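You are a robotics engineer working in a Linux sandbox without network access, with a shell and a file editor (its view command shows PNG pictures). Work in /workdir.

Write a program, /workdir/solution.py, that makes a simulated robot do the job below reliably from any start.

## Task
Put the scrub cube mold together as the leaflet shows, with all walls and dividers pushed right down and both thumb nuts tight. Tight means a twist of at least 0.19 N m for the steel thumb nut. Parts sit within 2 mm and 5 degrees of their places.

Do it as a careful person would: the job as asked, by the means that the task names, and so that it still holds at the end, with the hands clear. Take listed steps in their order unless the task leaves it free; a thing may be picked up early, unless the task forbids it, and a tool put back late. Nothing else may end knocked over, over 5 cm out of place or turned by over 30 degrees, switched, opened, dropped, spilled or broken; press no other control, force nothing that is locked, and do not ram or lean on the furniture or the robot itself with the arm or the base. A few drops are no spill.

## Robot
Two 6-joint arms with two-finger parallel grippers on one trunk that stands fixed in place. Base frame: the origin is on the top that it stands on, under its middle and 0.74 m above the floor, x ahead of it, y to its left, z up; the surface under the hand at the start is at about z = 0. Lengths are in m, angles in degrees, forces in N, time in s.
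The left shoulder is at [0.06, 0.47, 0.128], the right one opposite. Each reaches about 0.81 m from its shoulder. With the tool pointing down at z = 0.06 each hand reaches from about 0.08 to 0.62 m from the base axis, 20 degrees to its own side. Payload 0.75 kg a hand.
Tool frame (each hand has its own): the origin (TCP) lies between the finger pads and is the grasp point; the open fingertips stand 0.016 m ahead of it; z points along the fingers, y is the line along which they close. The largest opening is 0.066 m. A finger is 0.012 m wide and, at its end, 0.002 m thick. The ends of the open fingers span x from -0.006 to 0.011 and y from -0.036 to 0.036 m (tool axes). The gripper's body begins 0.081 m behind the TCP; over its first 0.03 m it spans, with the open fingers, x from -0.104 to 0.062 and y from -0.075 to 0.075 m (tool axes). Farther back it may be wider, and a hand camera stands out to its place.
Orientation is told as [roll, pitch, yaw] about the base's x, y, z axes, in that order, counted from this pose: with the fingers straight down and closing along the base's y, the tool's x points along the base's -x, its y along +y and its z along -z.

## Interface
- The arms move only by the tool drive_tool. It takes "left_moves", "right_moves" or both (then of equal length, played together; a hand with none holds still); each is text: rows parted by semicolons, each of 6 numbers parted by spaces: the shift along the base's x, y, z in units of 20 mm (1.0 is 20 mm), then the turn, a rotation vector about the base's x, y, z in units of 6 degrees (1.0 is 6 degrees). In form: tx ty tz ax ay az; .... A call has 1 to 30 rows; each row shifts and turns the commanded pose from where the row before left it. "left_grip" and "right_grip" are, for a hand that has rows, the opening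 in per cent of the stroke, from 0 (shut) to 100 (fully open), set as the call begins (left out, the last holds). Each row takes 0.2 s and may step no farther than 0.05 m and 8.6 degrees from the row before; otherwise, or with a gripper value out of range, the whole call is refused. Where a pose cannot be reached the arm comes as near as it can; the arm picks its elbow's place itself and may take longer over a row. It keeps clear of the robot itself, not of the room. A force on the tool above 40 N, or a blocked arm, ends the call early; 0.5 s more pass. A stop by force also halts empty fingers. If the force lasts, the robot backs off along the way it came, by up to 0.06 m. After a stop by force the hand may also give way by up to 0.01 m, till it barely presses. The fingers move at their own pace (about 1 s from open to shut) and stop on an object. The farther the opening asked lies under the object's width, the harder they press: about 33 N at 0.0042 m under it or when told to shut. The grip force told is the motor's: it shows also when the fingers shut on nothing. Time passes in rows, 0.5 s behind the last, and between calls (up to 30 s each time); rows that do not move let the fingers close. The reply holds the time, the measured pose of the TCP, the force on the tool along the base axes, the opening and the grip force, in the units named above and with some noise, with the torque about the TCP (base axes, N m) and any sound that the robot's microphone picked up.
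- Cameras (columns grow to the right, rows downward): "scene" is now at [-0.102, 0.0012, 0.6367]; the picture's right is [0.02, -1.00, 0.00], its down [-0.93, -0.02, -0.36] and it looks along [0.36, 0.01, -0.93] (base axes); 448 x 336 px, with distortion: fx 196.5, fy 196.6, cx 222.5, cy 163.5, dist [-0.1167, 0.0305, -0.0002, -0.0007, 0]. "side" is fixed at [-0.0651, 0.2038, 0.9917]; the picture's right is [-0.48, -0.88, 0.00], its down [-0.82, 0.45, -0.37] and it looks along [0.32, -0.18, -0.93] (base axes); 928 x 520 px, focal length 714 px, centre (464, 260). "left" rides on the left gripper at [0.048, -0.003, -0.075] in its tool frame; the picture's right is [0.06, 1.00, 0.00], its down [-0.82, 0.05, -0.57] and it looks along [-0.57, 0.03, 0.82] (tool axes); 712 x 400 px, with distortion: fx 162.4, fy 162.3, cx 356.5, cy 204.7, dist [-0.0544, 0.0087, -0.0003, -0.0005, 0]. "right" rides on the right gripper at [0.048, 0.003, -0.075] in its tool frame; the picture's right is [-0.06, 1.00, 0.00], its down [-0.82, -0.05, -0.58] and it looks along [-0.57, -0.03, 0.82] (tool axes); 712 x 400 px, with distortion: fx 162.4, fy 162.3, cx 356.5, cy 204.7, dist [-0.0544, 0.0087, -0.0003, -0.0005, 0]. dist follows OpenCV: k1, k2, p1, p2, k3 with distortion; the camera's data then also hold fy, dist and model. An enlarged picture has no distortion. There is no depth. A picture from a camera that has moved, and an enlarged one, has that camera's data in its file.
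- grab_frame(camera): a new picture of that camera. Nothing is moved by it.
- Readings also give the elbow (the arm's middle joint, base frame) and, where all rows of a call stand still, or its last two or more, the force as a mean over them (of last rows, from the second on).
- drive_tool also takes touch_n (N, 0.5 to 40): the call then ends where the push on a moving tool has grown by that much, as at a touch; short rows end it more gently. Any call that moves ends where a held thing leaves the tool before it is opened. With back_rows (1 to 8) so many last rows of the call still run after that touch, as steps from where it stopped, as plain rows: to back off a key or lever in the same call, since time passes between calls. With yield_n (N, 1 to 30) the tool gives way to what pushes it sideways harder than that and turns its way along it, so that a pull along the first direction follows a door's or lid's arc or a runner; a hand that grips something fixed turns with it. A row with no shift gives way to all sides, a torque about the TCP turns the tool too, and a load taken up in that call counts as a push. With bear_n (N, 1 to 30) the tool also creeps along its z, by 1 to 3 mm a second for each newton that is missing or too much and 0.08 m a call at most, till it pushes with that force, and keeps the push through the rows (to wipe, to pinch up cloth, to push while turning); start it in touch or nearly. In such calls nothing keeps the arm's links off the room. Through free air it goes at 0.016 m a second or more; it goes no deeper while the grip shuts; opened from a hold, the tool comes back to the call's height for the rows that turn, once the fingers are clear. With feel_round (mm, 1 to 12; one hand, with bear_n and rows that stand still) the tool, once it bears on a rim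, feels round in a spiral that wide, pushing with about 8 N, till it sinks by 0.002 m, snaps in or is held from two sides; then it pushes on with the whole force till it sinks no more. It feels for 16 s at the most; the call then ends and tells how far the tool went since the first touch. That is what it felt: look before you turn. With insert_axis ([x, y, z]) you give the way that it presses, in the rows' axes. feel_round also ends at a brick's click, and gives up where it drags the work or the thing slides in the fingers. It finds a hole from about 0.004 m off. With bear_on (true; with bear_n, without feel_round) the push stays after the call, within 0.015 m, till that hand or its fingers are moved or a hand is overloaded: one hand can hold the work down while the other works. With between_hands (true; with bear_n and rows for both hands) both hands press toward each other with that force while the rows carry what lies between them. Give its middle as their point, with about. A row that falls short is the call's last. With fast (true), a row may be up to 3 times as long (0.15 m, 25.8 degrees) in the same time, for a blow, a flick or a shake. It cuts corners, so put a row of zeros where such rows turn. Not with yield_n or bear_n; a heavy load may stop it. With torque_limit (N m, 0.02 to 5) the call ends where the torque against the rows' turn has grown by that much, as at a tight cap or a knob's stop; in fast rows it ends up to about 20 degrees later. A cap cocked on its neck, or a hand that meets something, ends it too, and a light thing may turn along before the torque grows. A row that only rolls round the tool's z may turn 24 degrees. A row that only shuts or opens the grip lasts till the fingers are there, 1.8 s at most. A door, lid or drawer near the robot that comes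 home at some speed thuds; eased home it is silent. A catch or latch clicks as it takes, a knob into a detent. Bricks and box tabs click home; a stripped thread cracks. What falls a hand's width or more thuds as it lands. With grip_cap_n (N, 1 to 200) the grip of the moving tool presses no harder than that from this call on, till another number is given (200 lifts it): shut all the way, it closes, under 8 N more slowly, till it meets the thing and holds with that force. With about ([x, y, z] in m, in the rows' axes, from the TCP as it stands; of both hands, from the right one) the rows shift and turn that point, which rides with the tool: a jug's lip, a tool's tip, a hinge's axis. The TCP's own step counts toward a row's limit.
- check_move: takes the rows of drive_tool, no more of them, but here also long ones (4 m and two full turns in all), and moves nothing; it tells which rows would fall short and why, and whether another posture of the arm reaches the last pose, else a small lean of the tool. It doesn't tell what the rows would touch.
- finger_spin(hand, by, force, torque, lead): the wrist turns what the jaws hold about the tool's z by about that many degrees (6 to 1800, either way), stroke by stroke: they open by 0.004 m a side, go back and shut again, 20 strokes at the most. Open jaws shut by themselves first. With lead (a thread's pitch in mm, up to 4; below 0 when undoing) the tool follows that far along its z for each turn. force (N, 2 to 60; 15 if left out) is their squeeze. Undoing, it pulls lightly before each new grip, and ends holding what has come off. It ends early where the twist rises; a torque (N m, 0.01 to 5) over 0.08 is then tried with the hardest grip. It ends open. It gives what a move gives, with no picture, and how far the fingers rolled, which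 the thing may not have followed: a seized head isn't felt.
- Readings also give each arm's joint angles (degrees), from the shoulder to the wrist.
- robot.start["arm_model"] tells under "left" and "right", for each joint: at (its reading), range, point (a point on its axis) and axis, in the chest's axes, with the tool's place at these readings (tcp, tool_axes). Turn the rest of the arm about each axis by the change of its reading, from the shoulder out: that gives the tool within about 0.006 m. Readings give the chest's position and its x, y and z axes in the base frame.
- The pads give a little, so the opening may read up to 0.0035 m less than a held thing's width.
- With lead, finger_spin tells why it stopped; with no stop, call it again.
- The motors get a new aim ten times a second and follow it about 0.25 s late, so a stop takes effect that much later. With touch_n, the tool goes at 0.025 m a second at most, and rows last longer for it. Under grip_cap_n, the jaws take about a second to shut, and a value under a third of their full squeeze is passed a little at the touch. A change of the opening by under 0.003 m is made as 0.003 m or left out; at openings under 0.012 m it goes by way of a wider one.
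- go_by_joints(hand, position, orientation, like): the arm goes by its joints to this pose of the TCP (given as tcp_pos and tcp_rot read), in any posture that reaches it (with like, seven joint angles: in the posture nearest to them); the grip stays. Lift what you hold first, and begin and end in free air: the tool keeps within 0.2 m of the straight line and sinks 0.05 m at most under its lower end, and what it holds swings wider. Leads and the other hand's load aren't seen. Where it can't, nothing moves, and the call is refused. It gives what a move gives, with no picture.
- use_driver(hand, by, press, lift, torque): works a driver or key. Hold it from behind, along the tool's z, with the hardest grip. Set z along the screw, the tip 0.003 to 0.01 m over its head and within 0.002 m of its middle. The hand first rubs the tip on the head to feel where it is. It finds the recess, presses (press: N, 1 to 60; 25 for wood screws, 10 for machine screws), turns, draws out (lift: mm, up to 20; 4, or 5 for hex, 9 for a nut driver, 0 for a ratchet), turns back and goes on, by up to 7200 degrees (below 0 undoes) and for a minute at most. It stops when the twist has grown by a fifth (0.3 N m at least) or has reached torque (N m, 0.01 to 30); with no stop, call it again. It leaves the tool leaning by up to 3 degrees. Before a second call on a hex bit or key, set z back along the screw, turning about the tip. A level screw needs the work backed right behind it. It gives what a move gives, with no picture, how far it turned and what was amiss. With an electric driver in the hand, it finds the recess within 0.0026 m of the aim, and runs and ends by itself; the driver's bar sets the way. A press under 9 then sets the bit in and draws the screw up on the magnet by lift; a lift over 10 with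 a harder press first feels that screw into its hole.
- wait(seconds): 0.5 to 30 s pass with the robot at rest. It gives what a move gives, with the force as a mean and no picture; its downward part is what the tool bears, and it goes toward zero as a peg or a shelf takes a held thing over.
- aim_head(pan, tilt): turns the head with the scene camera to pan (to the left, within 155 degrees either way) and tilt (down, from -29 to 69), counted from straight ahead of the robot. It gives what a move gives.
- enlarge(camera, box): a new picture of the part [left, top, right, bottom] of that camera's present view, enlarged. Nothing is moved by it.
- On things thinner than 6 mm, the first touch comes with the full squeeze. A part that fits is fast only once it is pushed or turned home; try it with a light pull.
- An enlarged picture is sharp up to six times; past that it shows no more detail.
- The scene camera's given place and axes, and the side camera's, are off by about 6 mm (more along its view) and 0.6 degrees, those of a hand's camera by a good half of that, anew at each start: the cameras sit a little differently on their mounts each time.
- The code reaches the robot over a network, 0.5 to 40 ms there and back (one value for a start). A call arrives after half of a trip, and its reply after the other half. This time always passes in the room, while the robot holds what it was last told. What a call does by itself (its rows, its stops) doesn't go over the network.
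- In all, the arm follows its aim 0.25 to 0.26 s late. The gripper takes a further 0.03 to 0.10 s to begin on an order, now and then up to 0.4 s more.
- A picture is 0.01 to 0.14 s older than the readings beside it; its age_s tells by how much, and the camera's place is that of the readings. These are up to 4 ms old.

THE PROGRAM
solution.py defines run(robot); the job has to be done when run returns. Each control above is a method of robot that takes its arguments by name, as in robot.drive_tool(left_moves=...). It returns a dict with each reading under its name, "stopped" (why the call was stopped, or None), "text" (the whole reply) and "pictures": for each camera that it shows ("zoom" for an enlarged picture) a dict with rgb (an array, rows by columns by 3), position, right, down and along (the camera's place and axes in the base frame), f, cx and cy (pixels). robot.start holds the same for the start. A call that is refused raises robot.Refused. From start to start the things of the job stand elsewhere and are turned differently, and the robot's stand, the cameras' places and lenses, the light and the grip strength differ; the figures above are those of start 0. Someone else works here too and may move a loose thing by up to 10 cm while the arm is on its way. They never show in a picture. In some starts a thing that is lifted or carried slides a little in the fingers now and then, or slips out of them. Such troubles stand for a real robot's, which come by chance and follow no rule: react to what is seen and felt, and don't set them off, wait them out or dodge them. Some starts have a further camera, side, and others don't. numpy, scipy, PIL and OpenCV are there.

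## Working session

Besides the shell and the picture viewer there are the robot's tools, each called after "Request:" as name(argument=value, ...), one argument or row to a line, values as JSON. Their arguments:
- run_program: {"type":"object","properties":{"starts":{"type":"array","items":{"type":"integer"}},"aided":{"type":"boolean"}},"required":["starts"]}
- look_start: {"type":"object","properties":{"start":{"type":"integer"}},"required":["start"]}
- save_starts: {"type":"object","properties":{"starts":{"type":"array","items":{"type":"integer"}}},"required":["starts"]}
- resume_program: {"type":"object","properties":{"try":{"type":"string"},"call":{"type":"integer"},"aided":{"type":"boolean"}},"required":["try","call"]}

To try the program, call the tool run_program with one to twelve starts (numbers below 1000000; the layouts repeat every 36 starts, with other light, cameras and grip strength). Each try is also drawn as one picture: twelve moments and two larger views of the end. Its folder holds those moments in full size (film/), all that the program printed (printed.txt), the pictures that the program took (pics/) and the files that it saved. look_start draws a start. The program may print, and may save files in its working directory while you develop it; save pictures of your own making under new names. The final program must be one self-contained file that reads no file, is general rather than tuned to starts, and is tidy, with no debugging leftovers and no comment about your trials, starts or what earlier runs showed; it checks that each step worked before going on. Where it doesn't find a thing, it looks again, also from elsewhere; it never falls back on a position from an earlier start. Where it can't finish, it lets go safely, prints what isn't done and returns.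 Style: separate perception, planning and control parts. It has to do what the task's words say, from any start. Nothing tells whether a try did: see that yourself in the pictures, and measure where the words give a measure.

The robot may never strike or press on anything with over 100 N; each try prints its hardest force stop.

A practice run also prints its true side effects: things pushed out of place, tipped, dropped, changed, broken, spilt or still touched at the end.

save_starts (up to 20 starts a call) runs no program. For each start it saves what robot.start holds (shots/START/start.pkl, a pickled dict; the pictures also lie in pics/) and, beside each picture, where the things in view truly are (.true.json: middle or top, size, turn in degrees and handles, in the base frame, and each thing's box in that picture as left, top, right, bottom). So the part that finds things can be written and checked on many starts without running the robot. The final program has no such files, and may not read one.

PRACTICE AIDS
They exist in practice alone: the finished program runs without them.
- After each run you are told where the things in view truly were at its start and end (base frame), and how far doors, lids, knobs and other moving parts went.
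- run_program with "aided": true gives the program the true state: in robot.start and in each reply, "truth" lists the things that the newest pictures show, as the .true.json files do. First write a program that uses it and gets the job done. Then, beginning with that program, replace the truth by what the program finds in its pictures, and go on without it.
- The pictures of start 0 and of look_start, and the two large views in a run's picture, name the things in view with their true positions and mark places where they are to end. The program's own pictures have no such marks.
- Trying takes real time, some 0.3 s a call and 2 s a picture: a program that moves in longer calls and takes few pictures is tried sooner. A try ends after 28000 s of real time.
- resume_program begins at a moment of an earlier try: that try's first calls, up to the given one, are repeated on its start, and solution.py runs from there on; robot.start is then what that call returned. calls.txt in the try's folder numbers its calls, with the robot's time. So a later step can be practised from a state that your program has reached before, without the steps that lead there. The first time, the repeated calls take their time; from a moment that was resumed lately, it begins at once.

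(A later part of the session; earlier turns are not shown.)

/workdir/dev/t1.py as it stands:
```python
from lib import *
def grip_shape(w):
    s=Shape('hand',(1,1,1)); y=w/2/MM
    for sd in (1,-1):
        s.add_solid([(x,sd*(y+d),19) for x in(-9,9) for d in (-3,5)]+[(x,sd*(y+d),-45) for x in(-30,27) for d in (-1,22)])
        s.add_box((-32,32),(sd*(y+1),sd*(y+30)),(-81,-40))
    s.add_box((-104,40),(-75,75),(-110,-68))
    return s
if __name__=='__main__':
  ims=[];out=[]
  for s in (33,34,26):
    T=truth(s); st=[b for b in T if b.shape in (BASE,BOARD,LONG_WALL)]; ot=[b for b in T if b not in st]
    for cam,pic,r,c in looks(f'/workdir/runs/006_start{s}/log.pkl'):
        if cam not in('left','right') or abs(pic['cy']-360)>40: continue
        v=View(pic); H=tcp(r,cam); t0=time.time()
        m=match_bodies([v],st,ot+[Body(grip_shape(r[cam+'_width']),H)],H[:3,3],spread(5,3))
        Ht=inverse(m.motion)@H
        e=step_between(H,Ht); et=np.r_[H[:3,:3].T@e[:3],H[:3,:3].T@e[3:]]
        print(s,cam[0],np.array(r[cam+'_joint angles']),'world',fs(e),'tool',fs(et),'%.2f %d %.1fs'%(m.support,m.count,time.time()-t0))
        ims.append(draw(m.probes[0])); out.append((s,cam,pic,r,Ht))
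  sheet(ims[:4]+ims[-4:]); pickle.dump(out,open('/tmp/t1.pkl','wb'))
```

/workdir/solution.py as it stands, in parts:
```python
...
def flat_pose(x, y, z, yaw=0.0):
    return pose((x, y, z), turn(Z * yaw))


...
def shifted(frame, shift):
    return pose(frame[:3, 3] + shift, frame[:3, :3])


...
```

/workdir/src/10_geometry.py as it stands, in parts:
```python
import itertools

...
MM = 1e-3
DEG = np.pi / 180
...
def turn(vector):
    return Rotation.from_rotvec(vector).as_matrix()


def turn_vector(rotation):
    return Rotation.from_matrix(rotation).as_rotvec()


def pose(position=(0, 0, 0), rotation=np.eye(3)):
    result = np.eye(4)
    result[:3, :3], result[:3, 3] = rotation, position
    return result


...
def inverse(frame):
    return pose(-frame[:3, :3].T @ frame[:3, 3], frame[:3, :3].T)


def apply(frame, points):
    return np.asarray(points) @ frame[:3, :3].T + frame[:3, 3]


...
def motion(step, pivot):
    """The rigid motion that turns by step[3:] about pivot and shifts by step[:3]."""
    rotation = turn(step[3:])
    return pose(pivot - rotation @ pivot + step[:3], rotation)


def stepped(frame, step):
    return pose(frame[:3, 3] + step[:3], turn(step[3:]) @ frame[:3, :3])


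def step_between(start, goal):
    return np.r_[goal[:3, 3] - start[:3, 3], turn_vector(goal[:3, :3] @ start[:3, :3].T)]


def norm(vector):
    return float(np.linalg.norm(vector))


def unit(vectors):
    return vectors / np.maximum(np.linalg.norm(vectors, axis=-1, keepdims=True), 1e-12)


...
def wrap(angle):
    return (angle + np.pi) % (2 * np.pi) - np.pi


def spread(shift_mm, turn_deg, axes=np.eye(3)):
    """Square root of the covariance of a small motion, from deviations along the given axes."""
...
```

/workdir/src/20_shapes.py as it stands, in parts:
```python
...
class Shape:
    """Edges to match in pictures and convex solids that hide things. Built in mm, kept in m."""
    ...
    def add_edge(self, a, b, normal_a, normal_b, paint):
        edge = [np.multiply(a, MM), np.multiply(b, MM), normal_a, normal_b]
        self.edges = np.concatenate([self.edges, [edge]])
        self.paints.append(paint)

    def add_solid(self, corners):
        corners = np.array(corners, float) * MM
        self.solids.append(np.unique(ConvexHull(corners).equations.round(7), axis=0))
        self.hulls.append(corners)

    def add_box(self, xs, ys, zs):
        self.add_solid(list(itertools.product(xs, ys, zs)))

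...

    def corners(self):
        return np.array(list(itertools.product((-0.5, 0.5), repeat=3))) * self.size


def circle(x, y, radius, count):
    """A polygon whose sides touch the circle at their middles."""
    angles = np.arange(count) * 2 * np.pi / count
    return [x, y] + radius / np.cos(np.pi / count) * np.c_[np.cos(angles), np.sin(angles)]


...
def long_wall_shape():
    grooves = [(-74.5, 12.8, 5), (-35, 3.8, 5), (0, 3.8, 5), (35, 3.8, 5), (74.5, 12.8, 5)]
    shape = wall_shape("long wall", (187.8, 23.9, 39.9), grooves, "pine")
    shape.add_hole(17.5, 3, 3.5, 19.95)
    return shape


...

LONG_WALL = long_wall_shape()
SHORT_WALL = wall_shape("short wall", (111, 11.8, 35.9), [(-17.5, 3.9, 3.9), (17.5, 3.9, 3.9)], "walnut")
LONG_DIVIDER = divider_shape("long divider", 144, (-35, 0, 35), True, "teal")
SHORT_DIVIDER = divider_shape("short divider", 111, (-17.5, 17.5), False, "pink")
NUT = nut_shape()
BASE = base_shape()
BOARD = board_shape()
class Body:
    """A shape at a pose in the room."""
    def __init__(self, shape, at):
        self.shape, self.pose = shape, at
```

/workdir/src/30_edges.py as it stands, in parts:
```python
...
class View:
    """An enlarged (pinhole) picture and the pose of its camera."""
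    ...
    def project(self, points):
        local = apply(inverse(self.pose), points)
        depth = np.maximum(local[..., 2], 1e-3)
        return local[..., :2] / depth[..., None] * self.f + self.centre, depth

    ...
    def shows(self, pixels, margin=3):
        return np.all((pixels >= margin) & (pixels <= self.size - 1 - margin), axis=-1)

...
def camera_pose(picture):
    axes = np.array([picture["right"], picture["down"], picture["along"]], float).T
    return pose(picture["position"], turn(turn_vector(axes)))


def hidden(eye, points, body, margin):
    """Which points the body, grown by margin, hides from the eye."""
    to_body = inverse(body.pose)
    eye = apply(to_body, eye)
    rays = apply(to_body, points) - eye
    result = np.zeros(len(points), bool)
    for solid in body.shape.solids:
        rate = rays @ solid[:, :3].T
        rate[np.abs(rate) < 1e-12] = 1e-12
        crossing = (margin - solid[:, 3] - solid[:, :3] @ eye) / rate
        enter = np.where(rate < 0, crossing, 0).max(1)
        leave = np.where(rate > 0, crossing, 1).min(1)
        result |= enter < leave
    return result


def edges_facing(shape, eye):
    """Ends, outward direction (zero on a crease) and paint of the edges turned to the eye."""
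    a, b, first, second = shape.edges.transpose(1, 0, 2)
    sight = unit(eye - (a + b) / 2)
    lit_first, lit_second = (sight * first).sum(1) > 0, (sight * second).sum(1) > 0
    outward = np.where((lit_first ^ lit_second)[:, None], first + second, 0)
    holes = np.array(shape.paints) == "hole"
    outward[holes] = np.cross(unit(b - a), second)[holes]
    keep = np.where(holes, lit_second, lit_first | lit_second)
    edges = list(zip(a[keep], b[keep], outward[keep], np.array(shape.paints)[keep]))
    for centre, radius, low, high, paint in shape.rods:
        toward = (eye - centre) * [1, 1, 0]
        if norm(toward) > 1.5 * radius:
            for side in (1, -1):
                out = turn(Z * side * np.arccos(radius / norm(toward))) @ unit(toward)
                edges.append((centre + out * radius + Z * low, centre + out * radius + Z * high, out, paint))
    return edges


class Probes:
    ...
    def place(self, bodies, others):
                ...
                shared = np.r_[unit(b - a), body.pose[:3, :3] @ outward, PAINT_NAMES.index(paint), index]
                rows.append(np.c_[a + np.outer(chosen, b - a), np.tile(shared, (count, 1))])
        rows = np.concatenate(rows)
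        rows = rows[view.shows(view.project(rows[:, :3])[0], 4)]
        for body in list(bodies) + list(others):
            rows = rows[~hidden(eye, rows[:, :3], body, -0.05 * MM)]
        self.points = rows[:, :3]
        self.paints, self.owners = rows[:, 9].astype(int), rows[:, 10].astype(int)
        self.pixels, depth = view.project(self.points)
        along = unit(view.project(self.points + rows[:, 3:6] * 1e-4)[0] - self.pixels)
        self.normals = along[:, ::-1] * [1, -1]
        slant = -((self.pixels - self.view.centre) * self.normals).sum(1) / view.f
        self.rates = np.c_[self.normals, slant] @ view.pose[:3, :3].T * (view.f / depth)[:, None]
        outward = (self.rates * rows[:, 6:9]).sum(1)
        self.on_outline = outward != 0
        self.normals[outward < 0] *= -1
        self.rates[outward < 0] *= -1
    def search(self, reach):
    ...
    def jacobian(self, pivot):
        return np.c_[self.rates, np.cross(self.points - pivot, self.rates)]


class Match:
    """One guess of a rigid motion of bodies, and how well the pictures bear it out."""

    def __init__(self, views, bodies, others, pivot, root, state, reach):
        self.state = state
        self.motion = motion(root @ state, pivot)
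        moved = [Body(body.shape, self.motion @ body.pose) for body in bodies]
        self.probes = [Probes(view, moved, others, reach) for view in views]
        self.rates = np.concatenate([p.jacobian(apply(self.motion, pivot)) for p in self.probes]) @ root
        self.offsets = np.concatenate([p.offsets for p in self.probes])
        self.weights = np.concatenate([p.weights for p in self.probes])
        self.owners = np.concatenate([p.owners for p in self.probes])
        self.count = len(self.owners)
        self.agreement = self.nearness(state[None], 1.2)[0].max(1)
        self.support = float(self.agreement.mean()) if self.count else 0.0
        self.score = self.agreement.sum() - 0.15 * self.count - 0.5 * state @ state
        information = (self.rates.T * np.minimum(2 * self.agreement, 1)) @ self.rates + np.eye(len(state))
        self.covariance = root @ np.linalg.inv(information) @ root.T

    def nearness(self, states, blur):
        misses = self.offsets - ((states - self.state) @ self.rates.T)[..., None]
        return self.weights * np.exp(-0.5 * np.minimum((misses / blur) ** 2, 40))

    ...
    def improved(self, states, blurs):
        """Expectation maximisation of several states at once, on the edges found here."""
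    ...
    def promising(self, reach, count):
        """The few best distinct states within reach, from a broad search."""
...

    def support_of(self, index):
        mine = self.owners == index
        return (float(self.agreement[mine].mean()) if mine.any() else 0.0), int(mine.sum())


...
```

View /tmp/a.png

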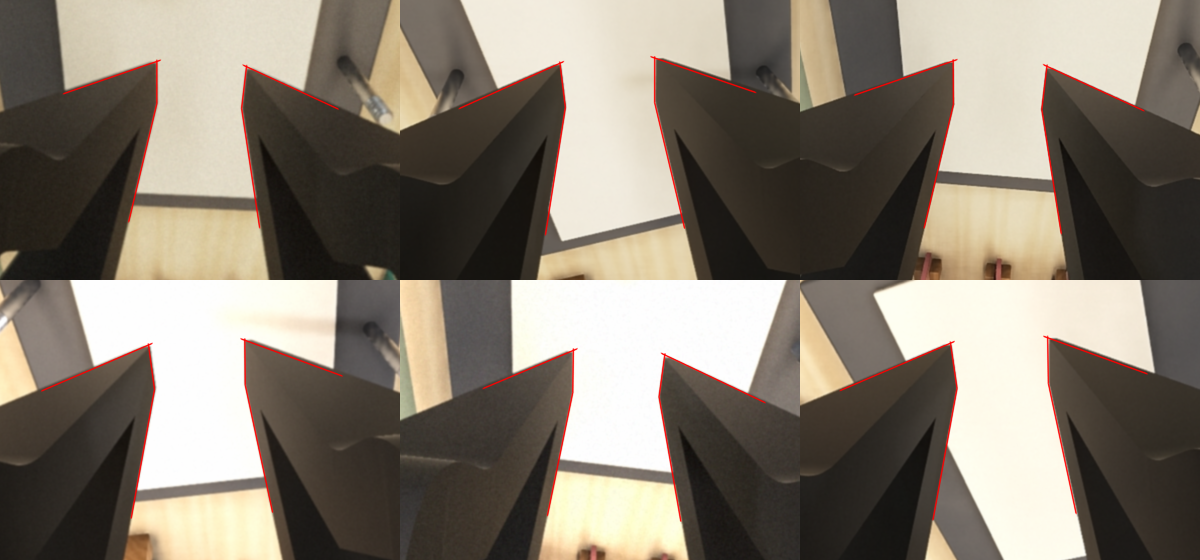

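```bash
cd /workdir/dev; ls /tmp/t1.pkl || python3 t1.py >/dev/null; python3 kin.py | grep -v dq | cut -c1-220; python3 - <<'E'
import pickle
d=pickle.load(open('/workdir/shots/0/start.pkl','rb')); print(d.keys()); print(d['arm_model']['left']); print({k:v for k,v in d.items() if 'chest' in k or 'head' in k})
E
```

```text
/tmp/t1.pkl
33 left fk err [ 0.50  0.41  0.73 |  0.13  0.10  0.10] mean [ 4.85  0.37  6.34 |  2.12 -2.47  1.10] sd [ 1.82  2.04  0.93 |  0.35  0.41  0.51]
   joints [ 0.88  0.83 -0.9  -3.21  0.54  2.2 ] tool [ 2.14  1.62 -8.17] [ 0.05  0.32 -0.04] world [] [] res [ 0.39  0.40  0.79 |  0.08  0.08  0.03]
   joints [ 0.9   0.03  0.07 -3.3   0.41  2.24] tool [ 2.06  1.55 -4.37] [ 0.04  0.31 -0.04] world [ 1.83 -3.46  2.24] [-0.06  0.08 -0.01] res [ 0.34  0.32  0.24 |  0.08  0.08  0.03]
33 right fk err [ 0.72  0.45  0.74 |  0.12  0.09  0.13] mean [ 0.79 -3.53  4.77 |  0.58  3.03 -4.63] sd [ 0.76  0.92  0.92 |  0.38  0.35  0.31]
   joints [-1.37 -0.17 -0.21  2.98  1.11  3.44] tool [-0.85 -0.23 -2.13] [-0.08 -0.01  0.06] world [] [] res [ 0.22  0.53  0.19 |  0.19  0.08  0.05]
   joints [-1.1  -0.17 -0.15  2.7   0.96  3.89] tool [-0.86 -0.28 -1.65] [-0.05  0.01  0.07] world [ 1.29 -0.93  0.79] [0.04 0.31 0.21] res [ 0.22  0.50  0.18 |  0.18  0.07  0.03]
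34 left fk err [ 0.52  0.59  0.54 |  0.09  0.11  0.09] mean [-1.26  1.94  5.41 | -1.82  2.67 -0.63] sd [ 1.71  1.22  0.80 |  0.18  0.28  0.38]
   joints [-1.3  -0.93  0.57  3.27 -0.14 -2.29] tool [ 0.69  2.09 -1.55] [-0.17 -0.06  0.04] world [] [] res [ 0.41  0.20  0.47 |  0.05  0.09  0.04]
   joints [-0.98 -0.42  0.23  2.99 -0.01 -1.65] tool [ 0.72  2.05 -2.18] [-0.15 -0.08  0.03] world [0.88 1.88 1.53] [-0.38  0.12 -0.31] res [ 0.24  0.18  0.29 |  0.04  0.05  0.02]
34 right fk err [ 0.51  0.37  0.76 |  0.12  0.11  0.11] mean [-0.01 -1.92  2.24 |  0.17  0.83 -1.13] sd [ 1.15  1.23  0.58 |  0.17  0.28  0.11]
   joints [-0.45 -0.29  0.43  0.83  0.02  0.71] tool [-0.3   1.68 -1.81] [ 0.06 -0.12  0.02] world [] [] res [ 0.69  0.36  0.27 |  0.14  0.26  0.04]
   joints [-0.23 -0.7   0.62  0.86 -0.28  0.72] tool [-0.18  1.66 -0.35] [ 0.07 -0.13  0.02] world [ 1.9  -0.87 -1.28] [-0.51  0.14 -0.22] res [ 0.67  0.34  0.29 |  0.14  0.25  0.04]
26 left fk err [ 0.48  0.30  0.50 |  0.12  0.12  0.10] mean [-3.00  1.22  4.54 | -2.19  1.56  2.52] sd [ 2.13  2.71  0.59 |  0.32  0.21  0.26]
   joints [-0.86 -0.85  0.81  2.49 -0.74  1.25] tool [ 2.79 -2.21 -2.5 ] [-0.01 -0.32 -0.02] world [] [] res [ 0.31  0.26  0.47 |  0.06  0.07  0.03]
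   joints [-0.78 -0.27  0.4   2.39 -0.68  1.42] tool [ 2.77 -2.2  -2.62] [-0.   -0.32 -0.03] world [-0.8   1.74  2.05] [-0.25 -0.07 -0.08] res [ 0.24  0.22  0.16 |  0.05  0.06  0.03]
26 right fk err [ 0.48  0.35  0.65 |  0.11  0.10  0.07] mean [-2.08  6.39  1.04 |  1.40 -2.27  0.05] sd [ 2.17  2.01  1.03 |  0.83  0.70  0.33]
   joints [ 1.08 -0.69  0.5  -1.71 -1.85  0.83] tool [-1.41  0.27  2.77] [-0.1  -0.56  0.03] world [] [] res [ 1.91  1.43  0.54 |  0.65  0.65  0.16]
   joints [ 1.44 -0.65  0.47 -2.42 -1.88 -1.5 ] tool [-1.43  0.15  2.67] [-0.2  -0.61 -0.01] world [ 0.54 -0.53  0.13] [ 0.28  0.61 -2.68] res [ 1.87  1.40  0.53 |  0.61  0.63  0.13]
dict_keys(['stopped', 'text', 'time', 'left_tcp_pos', 'left_tcp_rot', 'left_ft_force', 'left_ft_torque', 'left_width', 'left_grasp_force', 'left_joint angles', 'left_elbow', 'right_tcp_pos', 'right_tcp_rot', 'right_ft_force', 'right_ft_torque', 'right_width', 'right_grasp_force', 'right_joint angles', 'right_elbow', 'chest position', 'chest axes', 'head pan, tilt', 'pictures', 'arm_model'])
{'at': [49.78, 5.35, 0.0, 71.13, -0.06, 104.45, 49.57], 'range': [[-175.0, 175.0], [-104.0, 70.0], [0.0, 0.0], [2.0, 178.0], [-175.0, 175.0], [-105.0, 126.0], [-175.0, 175.0]], 'point': [[0.06, 0.47, -0.048], [0.06, 0.47, 0.0], [0.06, 0.47, 0.0], [0.1163, 0.4034, 0.2932], [0.2419, 0.2549, 0.34], [0.3047, 0.1807, 0.3633], [0.3037, 0.182, 0.2586]], 'axis': [[0.0, 0.0, -1.0], [0.7636, 0.6457, 0.0], [0.0, 0.0, 0.0], [0.7636, 0.6457, 0.0], [-0.6278, 0.7424, -0.2339], [0.7634, 0.6459, 0.001], [0.0096, -0.0129, 0.9999]], 'slides': [False, False, False, False, False, False, False], 'tcp': [0.3029, 0.1832, 0.1636], 'tool_axes': [[-1.0, 0.0025, 0.0088], [0.0026, 0.9999, 0.0129], [-0.0088, 0.0129, -0.9999]]}
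{'chest position': [0.0001, 0.0001, 0.1279], 'chest axes': [[1.0, 0.0, 0.0], [0.0, 1.0, 0.0], [0.0, 0.0, 1.0]], 'head pan, tilt': [1.2, 68.8]}
```

```bash
cd /workdir/src; python3 - <<'E'
s=open('30_edges.py').read()
a=s.index('def edges_facing'); b=s.index('        self.pixels, depth = view.project(self.points)')
new='''def edges_facing(body, eye):
    """Ends, outward direction (zero on a crease) and paint of the edges turned to the eye."""
    shape, eye = body.shape, apply(inverse(body.pose), eye)
    a, b, first, second = shape.edges.transpose(1, 0, 2)
    sight = unit(eye - (a + b) / 2)
    lit_first, lit_second = (sight * first).sum(1) > 0, (sight * second).sum(1) > 0
    outward = np.where((lit_first ^ lit_second)[:, None], first + second, 0)
    paints = np.array([PAINT_NAMES.index(paint) for paint in shape.paints])
    holes = paints == PAINT_NAMES.index("hole")
    outward[holes] = np.cross(unit(b - a), second)[holes]
    edges = [np.c_[a, b, outward, paints][np.where(holes, lit_second, lit_first | lit_second)]]
    for centre, radius, low, high, paint in shape.rods:
        toward = (eye - centre) * [1, 1, 0]
        for side in (1, -1) if norm(toward) > 1.5 * radius else ():
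            out = turn(Z * side * np.arccos(radius / norm(toward))) @ unit(toward)
            foot = centre + out * radius
            edges.append([np.r_[foot + Z * low, foot + Z * high, out, PAINT_NAMES.index(paint)]])
    a, b, outward, paints = np.split(np.concatenate(edges), [3, 6, 9], axis=1)
    return apply(body.pose, a), apply(body.pose, b), outward @ body.pose[:3, :3].T, paints[:, 0].astype(int)


class Probes:
    """Points on the edges that a view should show, each with the edges found across it."""
    SPACING = 7
    CHOICES = 5

    def __init__(self, view, bodies, others, reach):
        self.view = view
        self.place(bodies, others)
        if len(self.points):
            self.search(int(reach))
        else:
            self.offsets = self.weights = np.zeros((0, self.CHOICES))

    def along_edges(self, body, owner):
        a, b, outward, paints = edges_facing(body, self.view.pose[:3, 3])
        fractions = np.linspace(0, 1, 33)
        pixels, depth = self.view.project(a[:, None] + fractions[:, None] * (b - a)[:, None])
        inside = self.view.shows(pixels, -60) & (depth > 0.02)
        lengths = np.linalg.norm(np.diff(pixels, axis=1), axis=2) * (inside[:, 1:] & inside[:, :-1])
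        total = lengths.sum(1)
        rounded = np.isin(paints, [PAINT_NAMES.index("hole"), PAINT_NAMES.index("steel")])
        counts = np.maximum(1, np.round(total / self.SPACING / np.sqrt(np.maximum(1, total / 70)))).astype(int)
        counts[total < np.where(rounded, 1, 5)] = 0
        edge = np.repeat(np.arange(len(a)), counts)
        rank = np.arange(len(edge)) - (counts.cumsum() - counts)[edge]
        way = (total.cumsum() - total)[edge] + (rank + 0.5) * total[edge] / counts[edge]
        share = np.interp(way, np.r_[0, lengths.cumsum()], np.arange(lengths.size + 1) / 32) - edge
        points = a[edge] + share[:, None] * (b - a)[edge]
        return np.c_[points, unit(b - a)[edge], outward[edge], paints[edge], np.full(len(edge), owner)]

    def place(self, bodies, others):
        view = self.view
        rows = np.concatenate([self.along_edges(body, owner) for owner, body in enumerate(bodies)])
        rows = rows[view.shows(view.project(rows[:, :3])[0], 4)]
        for body in list(others) + list(bodies):
            rows = rows[~hidden(view.pose[:3, 3], rows[:, :3], body, -0.05 * MM)]
        self.points = rows[:, :3]
        self.paints, self.owners = rows[:, 9].astype(int), rows[:, 10].astype(int)
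'''
s=s[:a]+new+s[b:]
a=s.index('class Match'); b=s.index('        self.offsets = np.concatenate([p.offsets')
s=s[:a]+'''class Freedom:
    """A rigid motion about pivot, likely within root, that some views and bodies may share."""

    def __init__(self, members, pivot, root):
        self.members, self.pivot, self.root = list(members), np.array(pivot), root


class Match:
    """One guess of how views and bodies have moved, and how well the pictures bear it out."""

    def __init__(self, views, bodies, others, freedoms, state, reach):
        self.bodies, self.freedoms, self.state = bodies, freedoms, state
        self.moved = {thing: copy.copy(thing) for thing in views + bodies + others}
        steps = [freedom.root @ part for freedom, part in zip(freedoms, state.reshape(-1, 6))]
        for freedom, step in zip(freedoms, steps):
            for member in freedom.members:
                self.moved[member].pose = motion(step, freedom.pivot) @ self.moved[member].pose
        shown, hiding = ([self.moved[body] for body in group] for group in (bodies, others))
        self.probes = [Probes(self.moved[view], shown, hiding, reach) for view in views]
        self.rates = np.block([[self.rate(view, probes, freedom, step) for freedom, step in zip(freedoms, steps)]
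                               for view, probes in zip(views, self.probes)])
'''+s[b:]
a=s.index('        information = (self'); b=s.index('    def nearness')
s=s[:a]+'''
    def rate(self, view, probes, freedom, step):
        sense = np.array([(body in freedom.members) - (view in freedom.members) for body in self.bodies])
        return probes.jacobian(freedom.pivot + step[:3]) @ freedom.root * sense[probes.owners, None]

'''+s[b:]
a=s.index('    def support_of')
s=s[:a]+'''    def support_of(self, *bodies):
        """The share of these bodies' edges that the pictures confirm, and how many probes tell so."""
        mine = np.isin(self.owners, [self.bodies.index(body) for body in bodies])
        return (float(self.agreement[mine].mean()) if mine.any() else 0.0), int(mine.sum())

    def covariance(self, freedom):
        information = (self.rates.T * np.minimum(2 * self.agreement, 1)) @ self.rates + np.eye(len(self.state))
        first = 6 * self.freedoms.index(freedom)
        return freedom.root @ np.linalg.inv(information)[first:first + 6, first:first + 6] @ freedom.root.T

    def adopt(self):
        for thing, moved in self.moved.items():
            thing.pose = moved.pose


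def match_edges(views, bodies, others, freedoms, guesses=3):
    """The motions within the freedoms that lay the bodies on the pictures; others only hide."""
    def at(state, reach):
        return Match(views, bodies, others, freedoms, state, reach)

    first = at(np.zeros(6 * len(freedoms)), 5)
    if first.count < 8:
        return first
    reach = float(np.clip(2.8 * np.percentile(np.linalg.norm(first.rates, axis=1), 85), 6, 70))
    results = []
    for state in at(first.state, reach).promising(reach, guesses) if guesses else [first.state]:
        for near, blurs in ((8, (2.5, 1.8, 1.3, 1.0)), (5, (1.2, 0.9, 0.7, 0.7))):
            state = at(state, near).improved(state[None], blurs)[0]
        results.append(at(state, 5))
    return max(results, key=lambda result: result.score)


'''
open('30_edges.py','w').write(s)
g=open('10_geometry.py').read().replace('import itertools','import copy\nimport itertools'); open('10_geometry.py','w').write(g)
s=open('20_shapes.py').read()
s=s.replace('''LONG_WALL = long_wall_shape()''','''def finger_shape(opening):
    """The outline of both fingertips as the hand's camera sees it, in the tool's frame."""
    shape = Shape("fingers", (0, 0, 0))
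    for side in (1, -1):
        outline = np.array([(13.1, 8.4, -4.5), (9.5, 0.3, 14), (9, 0, 16.5), (-1.9, 0, 16.5), (-12.1, 2.8, -13.5)])
        outline[:, 1] = side * (outline[:, 1] + opening / MM / 2)
        shape.add_edge(outline[0], outline[1], X - Z, X + 2 * Z, "finger")
        for a, b in zip(outline[2:], outline[3:]):
            shape.add_edge(a, b, -side * Y, Z - X, "finger")
    return shape


def hand_shape(opening):
    """What the gripper hides, in the tool's frame."""
    shape, half = Shape("hand", (0, 0, 0)), opening / MM / 2
    for side in (1, -1):
        tip = itertools.product((-3, 10), side * (half + np.array([-0.7, 2.5])), [17.5])
        knuckle = itertools.product((-23, 23), side * (half + np.array([3.5, 26])), [-42])
        shape.add_solid([*tip, *knuckle])
        shape.add_box((-34, 30), (side * (half + 3.5), side * (half + 32)), (-81, -38))
    shape.add_box((-104, 40), (-75, 75), (-140, -77))
    return shape


LONG_WALL = long_wall_shape()''')
open('20_shapes.py','w').write(s)
E
cat > 50_arm.py <<'E'
# ======================================================================
# Control: the arms
# ======================================================================

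class Chain:
    """An arm's six joints as the robot's own model gives them."""
    USED = [0, 1, 3, 4, 5, 6]

    def __init__(self, model, chest):
        self.zero = np.radians(model["at"])[self.USED]
        self.limits = np.radians(model["range"])[self.USED]
        self.points = np.array(model["point"])[self.USED] + chest
        self.axes = unit(np.array(model["axis"])[self.USED])
        self.tool = pose(np.add(model["tcp"], chest), turn(turn_vector(np.transpose(model["tool_axes"]))))

    def forward(self, joints):
        """The tool's pose and its rate of change with each joint."""
        frame, points, axes = np.eye(4), [], []
        for point, axis, angle in zip(self.points, self.axes, joints - self.zero):
            points.append(apply(frame, point))
            axes.append(frame[:3, :3] @ axis)
            frame = frame @ motion(np.r_[0, 0, 0, axis * angle], point)
        tool = frame @ self.tool
        return tool, np.c_[np.cross(axes, tool[:3, 3] - points), axes].T

    def solve(self, goal, joints):
        for _ in range(60):
            tool, rates = self.forward(joints)
            change = np.linalg.solve(rates.T @ rates + 1e-6 * np.eye(6), rates.T @ step_between(tool, goal))
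            joints = joints + change * min(1, 0.5 / max(norm(change), 1e-9))
            if norm(change) < 1e-6:
                break
        return wrap(joints)


class Calibration:
    """Where the hand truly is for given joint readings, learnt from what its camera sees."""
    JOINTS = np.array([1.5, 1.2, 1.2, 3, 2.5, 3]) * DEG
    WRIST, STAND = spread(0.8, 0.4), spread([7, 7, 3], [0.3, 0.3, 0.8])
    UNEXPLAINED = spread(0.4, 0.12)

    def __init__(self, chain):
        self.chain, self.state, self.sightings = chain, np.zeros(18), []
        self.covariance = np.eye(18)
        self.rest = np.eye(4)

    def frames(self):
        wrist = stepped(np.eye(4), self.WRIST @ self.state[6:12])
        return motion(self.STAND @ self.state[12:], self.chain.tool[:3, 3]), wrist

    def model(self, joints):
        stand, wrist = self.frames()
        tool, rates = self.chain.forward(joints + self.JOINTS * self.state[:6])
        lever = np.eye(6)
        lever[:3, 3:] = np.cross(np.eye(3), tool[:3, 3] - self.chain.tool[:3, 3]).T
        turned = np.kron(np.eye(2), tool[:3, :3])
        return stand @ tool @ wrist, np.c_[rates * self.JOINTS, turned @ self.WRIST, lever @ self.STAND]

    def hand(self, joints):
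        return self.rest @ self.model(joints)[0]

    def joints_for(self, hand, near):
        stand, wrist = self.frames()
        tool = inverse(self.rest @ stand) @ hand @ inverse(wrist)
        return wrap(self.chain.solve(tool, near) - self.JOINTS * self.state[:6])

    def doubt(self, joints):
        rates = self.model(joints)[1]
        return np.linalg.cholesky(rates @ self.covariance @ rates.T + 6 * self.UNEXPLAINED ** 2)

    def learn(self, joints, hand, covariance):
        """Takes in a sighting; it replaces earlier ones from about the same posture."""
        whiten = np.linalg.inv(np.linalg.cholesky(4 * covariance + self.UNEXPLAINED ** 2))
        self.sightings = [old for old in self.sightings if norm(old[0] - joints) > 6 * DEG][-24:]
        self.sightings.append((joints, hand, whiten))
        for _ in range(2):
            normal, right = np.eye(18), -self.state
            for at, seen, weight in self.sightings:
                expected, rates = self.model(at)
                miss, rates = weight @ step_between(expected, seen), weight @ rates
                trust = 1 / (1 + miss @ miss / 40) if len(self.sightings) > 4 else 1
                normal, right = normal + trust * rates.T @ rates, right + trust * rates.T @ miss
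            self.covariance = np.linalg.inv(normal)
            self.state = self.state + self.covariance @ right
        self.pin(joints, hand)

    def pin(self, joints, hand):
        self.rest = hand @ inverse(self.model(joints)[0])


class Arm:
    """One arm. Its poses are those of the fingers in the room, not the motors' readings."""
    STROKE = 0.066
    ROW_UNITS = np.r_[[0.02] * 3, [6 * DEG] * 3]

    def __init__(self, robot, side):
        self.robot, self.side = robot, side
        self.chain = Chain(robot.start["arm_model"][side], robot.start["chest position"])
        self.calibration = Calibration(self.chain)
        self.take_readings(robot.start)
        self.lens = robot.start["pictures"].get(side) or robot.grab_frame(camera=side)["pictures"][side]
        self.told_mount = self.mount = inverse(self.reading) @ camera_pose(self.lens)
        self.part, self.hold = None, None      # what the fingers hold, and its pose in the hand

    def take_readings(self, reply):
        angles = Rotation.from_euler("xyz", reply[self.side + "_tcp_rot"], degrees=True).as_matrix()
        self.joints = np.radians(reply[self.side + "_joint angles"])[Chain.USED]
        self.set_reading(pose(reply[self.side + "_tcp_pos"], angles @ DOWNWARD))
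        self.opening = reply[self.side + "_width"]
        self.force = np.array(reply[self.side + "_ft_force"])
        self.torque = np.array(reply[self.side + "_ft_torque"])

    def set_reading(self, reading):
        self.reading, self.joints = reading, self.chain.solve(reading, self.joints)

    def call(self, control, **arguments):
        reply = getattr(self.robot, control)(**arguments)
        self.take_readings(reply)
        return reply

    @property
    def hand(self):
        return self.calibration.hand(self.joints)

    def body(self):
        return Body(hand_shape(self.opening), self.hand)

    def picture(self, centre, zoom):
        view = enlarged(self.robot, self.side, self.lens, centre, zoom)
        self.set_reading(view.pose @ inverse(self.told_mount))
        view.pose = self.hand @ self.mount
        return view

    def as_text(self, rows):
        return {self.side + "_moves": "; ".join(" ".join(f"{n:.5f}" for n in row / self.ROW_UNITS) for row in rows)}

    def drive(self, rows, opening=None, **options):
        """Plays the rows; returns why they were stopped, or None."""
        if opening is not None:
            options[self.side + "_grip"] = float(np.clip(100 * opening / self.STROKE, 0, 100))
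        for first in range(0, len(rows), 30):
            stopped = self.call("drive_tool", **self.as_text(rows[first:first + 30]), **options)["stopped"]
            if stopped:
                return stopped
        return None

    def rows_to(self, goal, pace, turn_pace=7.5 * DEG):
        """Rows along a straight line, turning the way round that the wrist allows."""
        joints = self.calibration.joints_for(goal, self.joints)
        shift = self.chain.forward(joints)[0][:3, 3] - self.reading[:3, 3]
        count = max(1, int(np.ceil(norm(shift) / pace)))
        while True:
            poses = [self.chain.forward(between)[0] for between in np.linspace(self.joints, joints, count + 1)]
            rows = np.array([np.r_[shift / count, step_between(a, b)[3:]] for a, b in zip(poses, poses[1:])])
            excess = np.linalg.norm(rows[:, 3:], axis=1).max() / turn_pace
            if excess <= 1:
                return rows
            count = int(np.ceil(count * excess))

    def go(self, goal, pace=0.025, **options):
        return self.drive(self.rows_to(goal, pace), **options)

    def miss(self, goal):
        """The change of the readings that would bring the hand to the goal."""
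        return step_between(self.reading, self.chain.forward(self.calibration.joints_for(goal, self.joints))[0])

    def settle(self, goal, tolerance=0.7 * MM, tries=8):
        """Works the soft joints onto the goal."""
        for _ in range(tries):
            miss = self.miss(goal)
            if max(norm(miss[:2]), abs(miss[2]) / 3, norm(miss[3:]) * 0.06) < tolerance:
                return True
            self.drive([0.8 * np.clip(miss, -0.02, 0.02)])
        return False

    def rest(self, seconds=0.5):
        self.call("wait", seconds=seconds)

    def set_fingers(self, opening, **options):
        self.drive(np.zeros((5, 6)), opening, **options)


E
cat >> 10_geometry.py <<'E'
DOWNWARD = np.diag([-1.0, 1.0, -1.0])


def downward(position, yaw):
    """A hand with its fingers straight down; its camera is on the side opposite to yaw."""
    return pose(position, turn(Z * yaw) @ DOWNWARD)


E
python3 - <<'E'
s=open('/workdir/src/30_edges.py').read()
s=s.replace('''def hidden(eye''','''def enlarged(robot, camera, lens, direction, zoom):
    """A new view through the lens, enlarged about a direction in the camera's frame."""
    size = np.array(np.shape(lens["rgb"])[1::-1])
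    flat = np.clip(np.divide(direction[:2], max(direction[2], 1e-3)), -1.6, 1.6)
    k1, k2 = lens.get("dist", (0, 0))[:2]
    centre = flat * (1 + k1 * (flat @ flat) + k2 * (flat @ flat) ** 2) * lens["f"] + [lens["cx"], lens["cy"]]
    half = size / zoom / 2
    centre = np.clip(centre, half, size - half)
    box = [round(float(edge), 2) for edge in (*(centre - half), *(centre + half))]
    return View(robot.enlarge(camera=camera, box=box)["pictures"]["zoom"])


def hidden(eye''')
open('/workdir/src/30_edges.py','w').write(s)
E
cat /workdir/runs/006_start33/pics/022_zoom.json; cat /workdir/runs/006_start33/pics/000_left.json
```

```text
{"position": [0.3468, 0.097, 0.2194], "right": [0.9974, 0.0686, -0.0225], "down": [0.0691, -0.8157, 0.5743], "along": [0.0211, -0.5743, -0.8183], "f": 266.8, "cx": 355.7, "cy": 366.6, "age_s": 0.079}{"position": [0.2608, 0.1689, 0.3466], "right": [-0.0553, 0.9984, 0.0133], "down": [0.8225, 0.038, 0.5674], "along": [0.566, 0.0423, -0.8234], "f": 162.4, "cx": 356.5, "cy": 204.7, "fy": 162.3, "dist": [-0.0544, 0.0087, -0.0003, -0.0005, 0], "model": "radial", "age_s": 0.082}
```

```bash
cd /workdir/src; python3 - <<'E'
s=open('30_edges.py').read()
a=s.index('def enlarged'); b=s.index('def hidden(eye')
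s=s[:a]+'''def enlarged(robot, camera, lens, points, most=5.0):
    """A new view through the lens, enlarged to take in points given in the camera's frame."""
    size = np.array(np.shape(lens["rgb"])[1::-1])
    flat = np.clip(points[:, :2] / np.maximum(points[:, 2:], 1e-3), -1.6, 1.6)
    k1, k2 = lens.get("dist", (0, 0))[:2]
    squared = (flat ** 2).sum(1, keepdims=True)
    pixels = np.clip(flat * (1 + k1 * squared + k2 * squared ** 2) * lens["f"] + [lens["cx"], lens["cy"]], 0, size)
    half = size / 2 * np.clip(np.max((np.ptp(pixels, axis=0) + 12) / size), 1 / most, 0.8)
    centre = np.clip((pixels.min(0) + pixels.max(0)) / 2, half, size - half)
    box = [round(float(edge), 2) for edge in (*(centre - half), *(centre + half))]
    return View(robot.enlarge(camera=camera, box=box)["pictures"]["zoom"])


'''+s[b:]
open('30_edges.py','w').write(s)
s=open('50_arm.py').read()
s=s.replace('''    def picture(self, centre, zoom):
        view = enlarged(self.robot, self.side, self.lens, centre, zoom)''','''    def picture(self, points, most=5.0):
        view = enlarged(self.robot, self.side, self.lens, apply(inverse(self.hand @ self.mount), points), most)''')
open('50_arm.py','w').write(s)
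s=open('20_shapes.py').read()
s=s.replace('''        self.shape, self.pose = shape, at
''','''        self.shape, self.pose = shape, at

    @property
    def centre(self):
        return self.pose[:3, 3]

    def corners(self):
        return apply(self.pose, np.concatenate(self.shape.hulls))
''').replace('''
    def corners(self):
        return np.array(list(itertools.product((-0.5, 0.5), repeat=3))) * self.size
''','')
open('20_shapes.py','w').write(s)
E
cat > /workdir/dev/mk.sh <<'E'
#!/bin/bash
# usage: mk.sh [dev files...]  -> solution.py
cd /workdir; cat src/[1-9]*.py > solution.py
for f in "$@"; do echo >> solution.py; cat dev/$f >> solution.py; done
python3 -m py_compile solution.py && wc -l solution.py
E
chmod +x /workdir/dev/mk.sh
cat > /workdir/dev/dbg.py <<'E'
import pickle, time
np.set_printoptions(precision=2, suppress=True, linewidth=200)
SH={'long mold wall':LONG_WALL,'short mold wall':SHORT_WALL,'long divider':LONG_DIVIDER,'short divider':SHORT_DIVIDER,'steel thumb nut':NUT,'mold base':BASE,'mold parts board':BOARD}
def fs(s): return '[%s | %s]'%(' '.join('%5.2f'%v for v in s[:3]/MM),' '.join('%5.2f'%v for v in s[3:]/DEG))
def draw(p,scale=1):
    im=np.clip(p.view.image,0,255).astype(np.uint8)
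    im=cv2.resize(im,None,fx=scale,fy=scale,interpolation=cv2.INTER_CUBIC)
    ag=(p.weights*np.exp(-.5*(p.offsets/1.2)**2)).max(1) if len(p.points) else []
    for uv,a in zip(p.pixels,ag):
        cv2.circle(im,tuple(int(round(v*16)) for v in (uv+.5)*scale-.5),18,(0,255,0) if a>.4 else (0,90,255) if a>.15 else (255,0,0),-1,cv2.LINE_AA,4)
    return im
_n=[0]
def dump(m,tag):
    for p in m.probes:
        _n[0]+=1; cv2.imwrite('m%03d_%s.jpg'%(_n[0],tag),draw(p)[...,::-1],[cv2.IMWRITE_JPEG_QUALITY,92])
    return _n[0]
E
cat > /workdir/dev/e5.py <<'E'
def run(robot):
    import os; print(os.getcwd(), os.path.exists('/workdir/runs'))
    T=robot.start['truth']
    parts=[Body(SH[t['name']],flat_pose(*t['centre'],t['yaw']*DEG)) for t in T if t['name'] in SH and SH[t['name']] not in (BASE,BOARD)]
    B=np.mean([p.centre for p in parts if p.shape is LONG_WALL],0)-[0.094,0.232,0.02]
    base=Body(BASE,flat_pose(*B,-90*DEG)); board=Body(BOARD,flat_pose(*(B+[.03,0,0]),-90*DEG))
    L,R=Arm(robot,'left'),Arm(robot,'right')
    park={R:downward([0.3,-0.3,0.25],30*DEG),L:downward([0.3,0.45,0.25],0)}
    for a in park: a.go(park[a])
    print([(k,v if k!='rgb' else v.shape) for k,v in robot.enlarge(camera='left',box=[320,0,400,200])['pictures']['zoom'].items()])
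    robot.aim_head(pan=15,tilt=62)
    lens=robot.grab_frame(camera='scene')['pictures']['scene']
    def loc(a,tag='loc'):
        a.rest(); v=a.picture(base.corners(),2); hb=a.body(); h0=a.hand
        if a.part: a.part.pose=h0@a.hold
        f=Freedom([v,hb]+([a.part] if a.part else []),h0[:3,3],a.calibration.doubt(a.joints)); t=time.process_time()
        m=match_edges([v],[base,board],parts+[hb],[f]); m.adopt()
        a.calibration.learn(a.joints,hb.pose,m.covariance(f))
        print(dump(m,tag),a.side,'loc',fs(step_between(h0,hb.pose)),'%.2f %d %.1fs'%(m.support,m.count,time.process_time()-t))
    for a,s in ((R,-1),(L,1)):
        a.go(downward(B+[0,0.04*s,0.10],-90*s*DEG),opening=0.04); a.rest(1)
        fb=Body(finger_shape(a.opening),a.hand); v=a.picture(apply(a.hand,fb.shape.edges[:,0]),3); fb.pose=a.hand
        m=match_edges([v],[fb],[],[Freedom([fb],fb.centre,spread([2.5,2.5,4],0.3,v.pose[:3,:3]))]); m.adopt()
        E=inverse(a.hand)@fb.pose; print(dump(m,'fing'),fs(step_between(np.eye(4),E)),m.support)
        a.mount=inverse(E)@a.mount
        for d,yaw in (([0,0.06*s,0.16],-90*s),([-0.04,0,0.13],0),([0.02,0,0.13],-160*s),([0,-0.05*s,0.13],70*s)):
            a.go(downward(B+d,yaw*DEG)); loc(a)
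        print(a.calibration.state)
        if a is R: a.go(park[a])
    w=max((p for p in parts if p.shape is LONG_WALL),key=lambda p:p.centre[0])
    grip=downward([0.0175+0.0035,0,0.02],0)
    def see(a,p,root):
        a.rest(); v=a.picture(p.corners(),4); p0=p.pose
        m=match_edges([v],[p],[q for q in parts if q is not p]+[a.body()],[Freedom([p],a.hand[:3,3],root)]); m.adopt()
        print(dump(m,'see'),'see',fs(step_between(p0,p.pose)),'%.2f %d'%(m.support,m.count))
    L.go(shifted(w.pose@grip,[0,0.05,0.09]),opening=0.045); see(L,w,spread(3,1))
    L.go(shifted(w.pose@grip,[0,0,0.03])); see(L,w,spread(2,.5))
    L.go(shifted(w.pose@grip,[0,0,0.0]),0.008); print(L.settle(w.pose@grip),fs(L.miss(w.pose@grip)))
    see(L,w,spread(1,.5))
    L.set_fingers(0); L.rest(1); print('grip',L.opening,fs(L.miss(w.pose@grip)))
    L.part=w; L.hold=inverse(L.hand)@w.pose
    L.go(shifted(L.hand,Z*0.1),0.015); w.pose=L.hand@L.hold; see(L,w,spread(2,2)); L.hold=inverse(L.hand)@w.pose
    print('hold',fs(step_between(inverse(grip),L.hold)))
    goal=base.pose@flat_pose(0,0.063,0.0355)
    L.go(shifted(goal,Z*0.08)@inverse(L.hold)); loc(L)
    L.go(shifted(goal,Z*0.062)@inverse(L.hold),0.005); loc(L); see(L,w,spread(1,1)); L.hold=inverse(L.hand)@w.pose
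    R.go(pose(B+[-0.09,-0.16,0.09],turn(Z*45*DEG)@turn(-Y*15*DEG)@DOWNWARD),opening=0.066); loc(R); p0=w.pose; see(R,w,spread(1,1)); w.pose=p0
    def scene():
        v=enlarged(robot,'scene',lens,apply(inverse(camera_pose(lens)),base.corners()),6)
    scene()
    for z in (58,54,50,46,40,30,20,12,8,4,0,-2,-4):
        g=shifted(goal,Z*z*MM)@inverse(L.hold)
        if z==58: print(L.settle(g,0.5*MM,15))
        else: print(L.go(g,0.003))
        print(z,fs(step_between(goal,L.hand@L.hold)),L.force,L.torque)
        if z in (46,8,-4): loc(L); see(L,w,spread(1,1)); L.hold=inverse(L.hand)@w.pose; print('   ->',fs(step_between(goal,w.pose))); R.picture(base.corners())
    scene()
    L.set_fingers(0.04); L.go(shifted(L.hand,Z*0.08)); R.picture(base.corners())
E
/workdir/dev/mk.sh dbg.py e5.py
```

```text
802 solution.py
```

Request:
run_program(
  starts=[0],
  aided=true,
)

```text
start 0: the program ran to its end; ended at 116 s after 101 calls; force stops 0; side effects: none; picture: runs/010_start0/film.png
truly, at the start (base frame, m): long mold wall middle [0.382, 0.307, 0.029], turned -90.0 degrees; short mold wall middle [0.257, 0.307, 0.027], turned -90.0 degrees; long divider middle [0.341, -0.15, 0.031], turned -90.0 degrees; long mold wall middle [0.32, 0.307, 0.029], turned -90.0 degrees; short mold wall middle [0.153, 0.318, 0.027], turned 92.0 degrees; long divider middle [0.386, -0.15, 0.031], turned -90.0 degrees; short divider middle [0.208, -0.15, 0.031], turned -90.0 degrees; short divider middle [0.253, -0.15, 0.031], turned -90.0 degrees; short divider middle [0.296, -0.15, 0.031], turned -90.0 degrees; steel thumb nut middle [0.388, 0.021, 0.017], turned -74.0 degrees; steel thumb nut middle [0.384, 0.11, 0.017], turned 0.0 degrees; mold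 base middle [0.257, 0.075, 0.043], turned -90.0 degrees; mold parts board middle [0.287, 0.075, 0.011], turned -90.0 degrees; mold leaflet middle [0.52, 0.075, 0.133], turned -90.0 degrees
truly, at the end (base frame, m): long mold wall middle [0.32, 0.074, 0.045], turned -90.0 degrees; short mold wall middle [0.257, 0.307, 0.027], turned -90.0 degrees; long divider middle [0.341, -0.15, 0.031], turned -90.0 degrees; long mold wall middle [0.32, 0.307, 0.029], turned -90.0 degrees; short mold wall middle [0.153, 0.318, 0.027], turned 92.0 degrees; long divider middle [0.386, -0.15, 0.031], turned -90.0 degrees; short divider middle [0.208, -0.15, 0.031], turned -90.0 degrees; short divider middle [0.253, -0.15, 0.031], turned -90.0 degrees; short divider middle [0.296, -0.15, 0.031], turned -90.0 degrees; steel thumb nut middle [0.388, 0.021, 0.017], turned -74.0 degrees; steel thumb nut middle [0.384, 0.11, 0.017], turned 0.0 degrees; mold base middle [0.257, 0.075, 0.043], turned -90.0 degrees; mold parts board middle [0.287, 0.075, 0.011], turned -90.0 degrees; mold leaflet middle [0.52, 0.075, 0.133], turned -90.0 degrees
 left loc [-0.21  0.32 -0.55 | -0.19  0.08  0.01] 0.67 143 0.0s
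10 left loc [-0.22  0.47  0.15 | -0.00  0.07  0.00] 0.67 144 0.0s
[-0.32 -0.15 -0.14  0.58  0.09 -0.42 -0.54  0.16  0.05 -0.23 -0.36  0.06  0.12  0.33 -0.16 -0.34  0.42 -0.06]
11 see [ 0.61 -0.35  0.41 | -0.24 -0.03  0.02] 0.61 118
12 see [ 0.05 -0.08 -0.53 | -0.12  0.01 -0.00] 0.62 103
True [ 0.65 -0.19  1.87 |  0.05  0.13  0.05]
13 see [ 0.14  0.25  0.26 |  0.04 -0.01  0.05] 0.60 113
grip 0.0234 [ 2.01 -0.35  3.73 | -0.22 -0.17  0.00]
14 see [-1.70 -0.09  0.87 |  0.02 -0.52 -0.55] 0.57 113
hold [-0.50  0.24 -3.62 | -0.73 -0.13  0.56]
15 left loc [ 0.19  0.37  0.13 | -0.04 -0.05  0.01] 0.64 98 0.0s
16 left loc [ 0.24  0.10  0.12 | -0.06  0.02  0.07] 0.63 89 0.0s
17 see [-0.18  0.23 -0.03 |  0.24  0.04  0.08] 0.61 112
18 right loc [-0.18 -2.87 -0.66 |  0.19  0.13  0.43] 0.66 136 0.0s
19 see [-0.62 -0.17 -1.80 |  0.23  0.47  0.08] 0.61 336
True
58 [ 0.07  0.46 57.58 |  0.19  0.08 -0.11] [-2.8  4.3  0. ] [-0.02 -0.11 -0.02]
None
54 [ 0.62 -0.41 54.42 | -0.01 -0.03 -0.09] [ 0.6 -2.5  3.5] [ 0.23  0.03 -0.03]
None
50 [-0.05  0.38 50.14 |  0.09 -0.03 -0.16] [ 1.4 -4.7  2.5] [0.27 0.03 0.02]
None
46 [ 0.09 -0.21 45.18 | -0.10 -0.04  0.07] [ 1.3 -2.   3.5] [ 0.26  0.02 -0.03]
20 left loc [-0.12 -0.03 -0.16 |  0.03  0.06 -0.02] 0.62 83 0.0s
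21 see [-0.04  0.03 -0.34 | -0.02  0.04  0.04] 0.61 112
   -> [ 0.08 -0.03 43.87 | -0.16  0.13  0.17]
None
40 [-0.16  0.02 41.01 | -0.11  0.13  0.10] [-2.6  3.5  0.4] [-0.14 -0.2   0.01]
None
30 [ 0.41  0.19 31.44 | -0.00  0.13  0.25] [ 1.  -2.4  4.1] [0.23 0.06 0.01]
None
20 [ 0.80  0.25 19.72 | -0.30 -0.10  0.02] [ 1.  -2.   2.9] [0.16 0.24 0.07]
None
12 [ 0.29  0.64 11.52 |  0.11 -0.30 -0.36] [-1.2  5.1  1.3] [-0.01 -0.01 -0.01]
None
8 [ 0.33  0.55  8.56 |  0.21 -0.20 -0.25] [ 1.7 -1.8  2.7] [ 0.24  0.05 -0.01]
22 left loc [-0.02  0.14 -0.27 |  0.05  0.01  0.03] 0.62 86 0.0s
23 see [-0.02 -0.06 -0.45 | -0.15  0.19 -0.06] 0.53 111
   -> [ 0.43  0.50  7.60 |  0.04  0.07 -0.28]
None
4 [-0.00  0.50  4.92 |  0.32  0.11  0.12] [0.6 0.1 3.4] [ 0.21  0.09 -0.03]
None
0 [ 0.29 -0.23  0.40 | -0.07 -0.01  0.06] [ 2.1 -2.4  8.5] [0.42 0.09 0.  ]
None
-2 [ 0.39 -0.23  0.29 | -0.07 -0.01  0.06] [ 2.3 -2.6 12. ] [ 0.45  0.08 -0.02]
None
-4 [ 0.37 -0.33  0.16 | -0.46 -0.23  0.07] [ 1.8 -3.3 16. ] [0.45 0.07 0.01]
24 left loc [-0.26 -0.18  0.06 |  0.04 -0.12 -0.11] 0.62 85 0.0s
25 see [-0.20 -0.06 -0.41 | -0.09  0.36  0.07] 0.56 112
   -> [ 0.08 -0.61  0.06 | -0.55  0.04  0.13]
```

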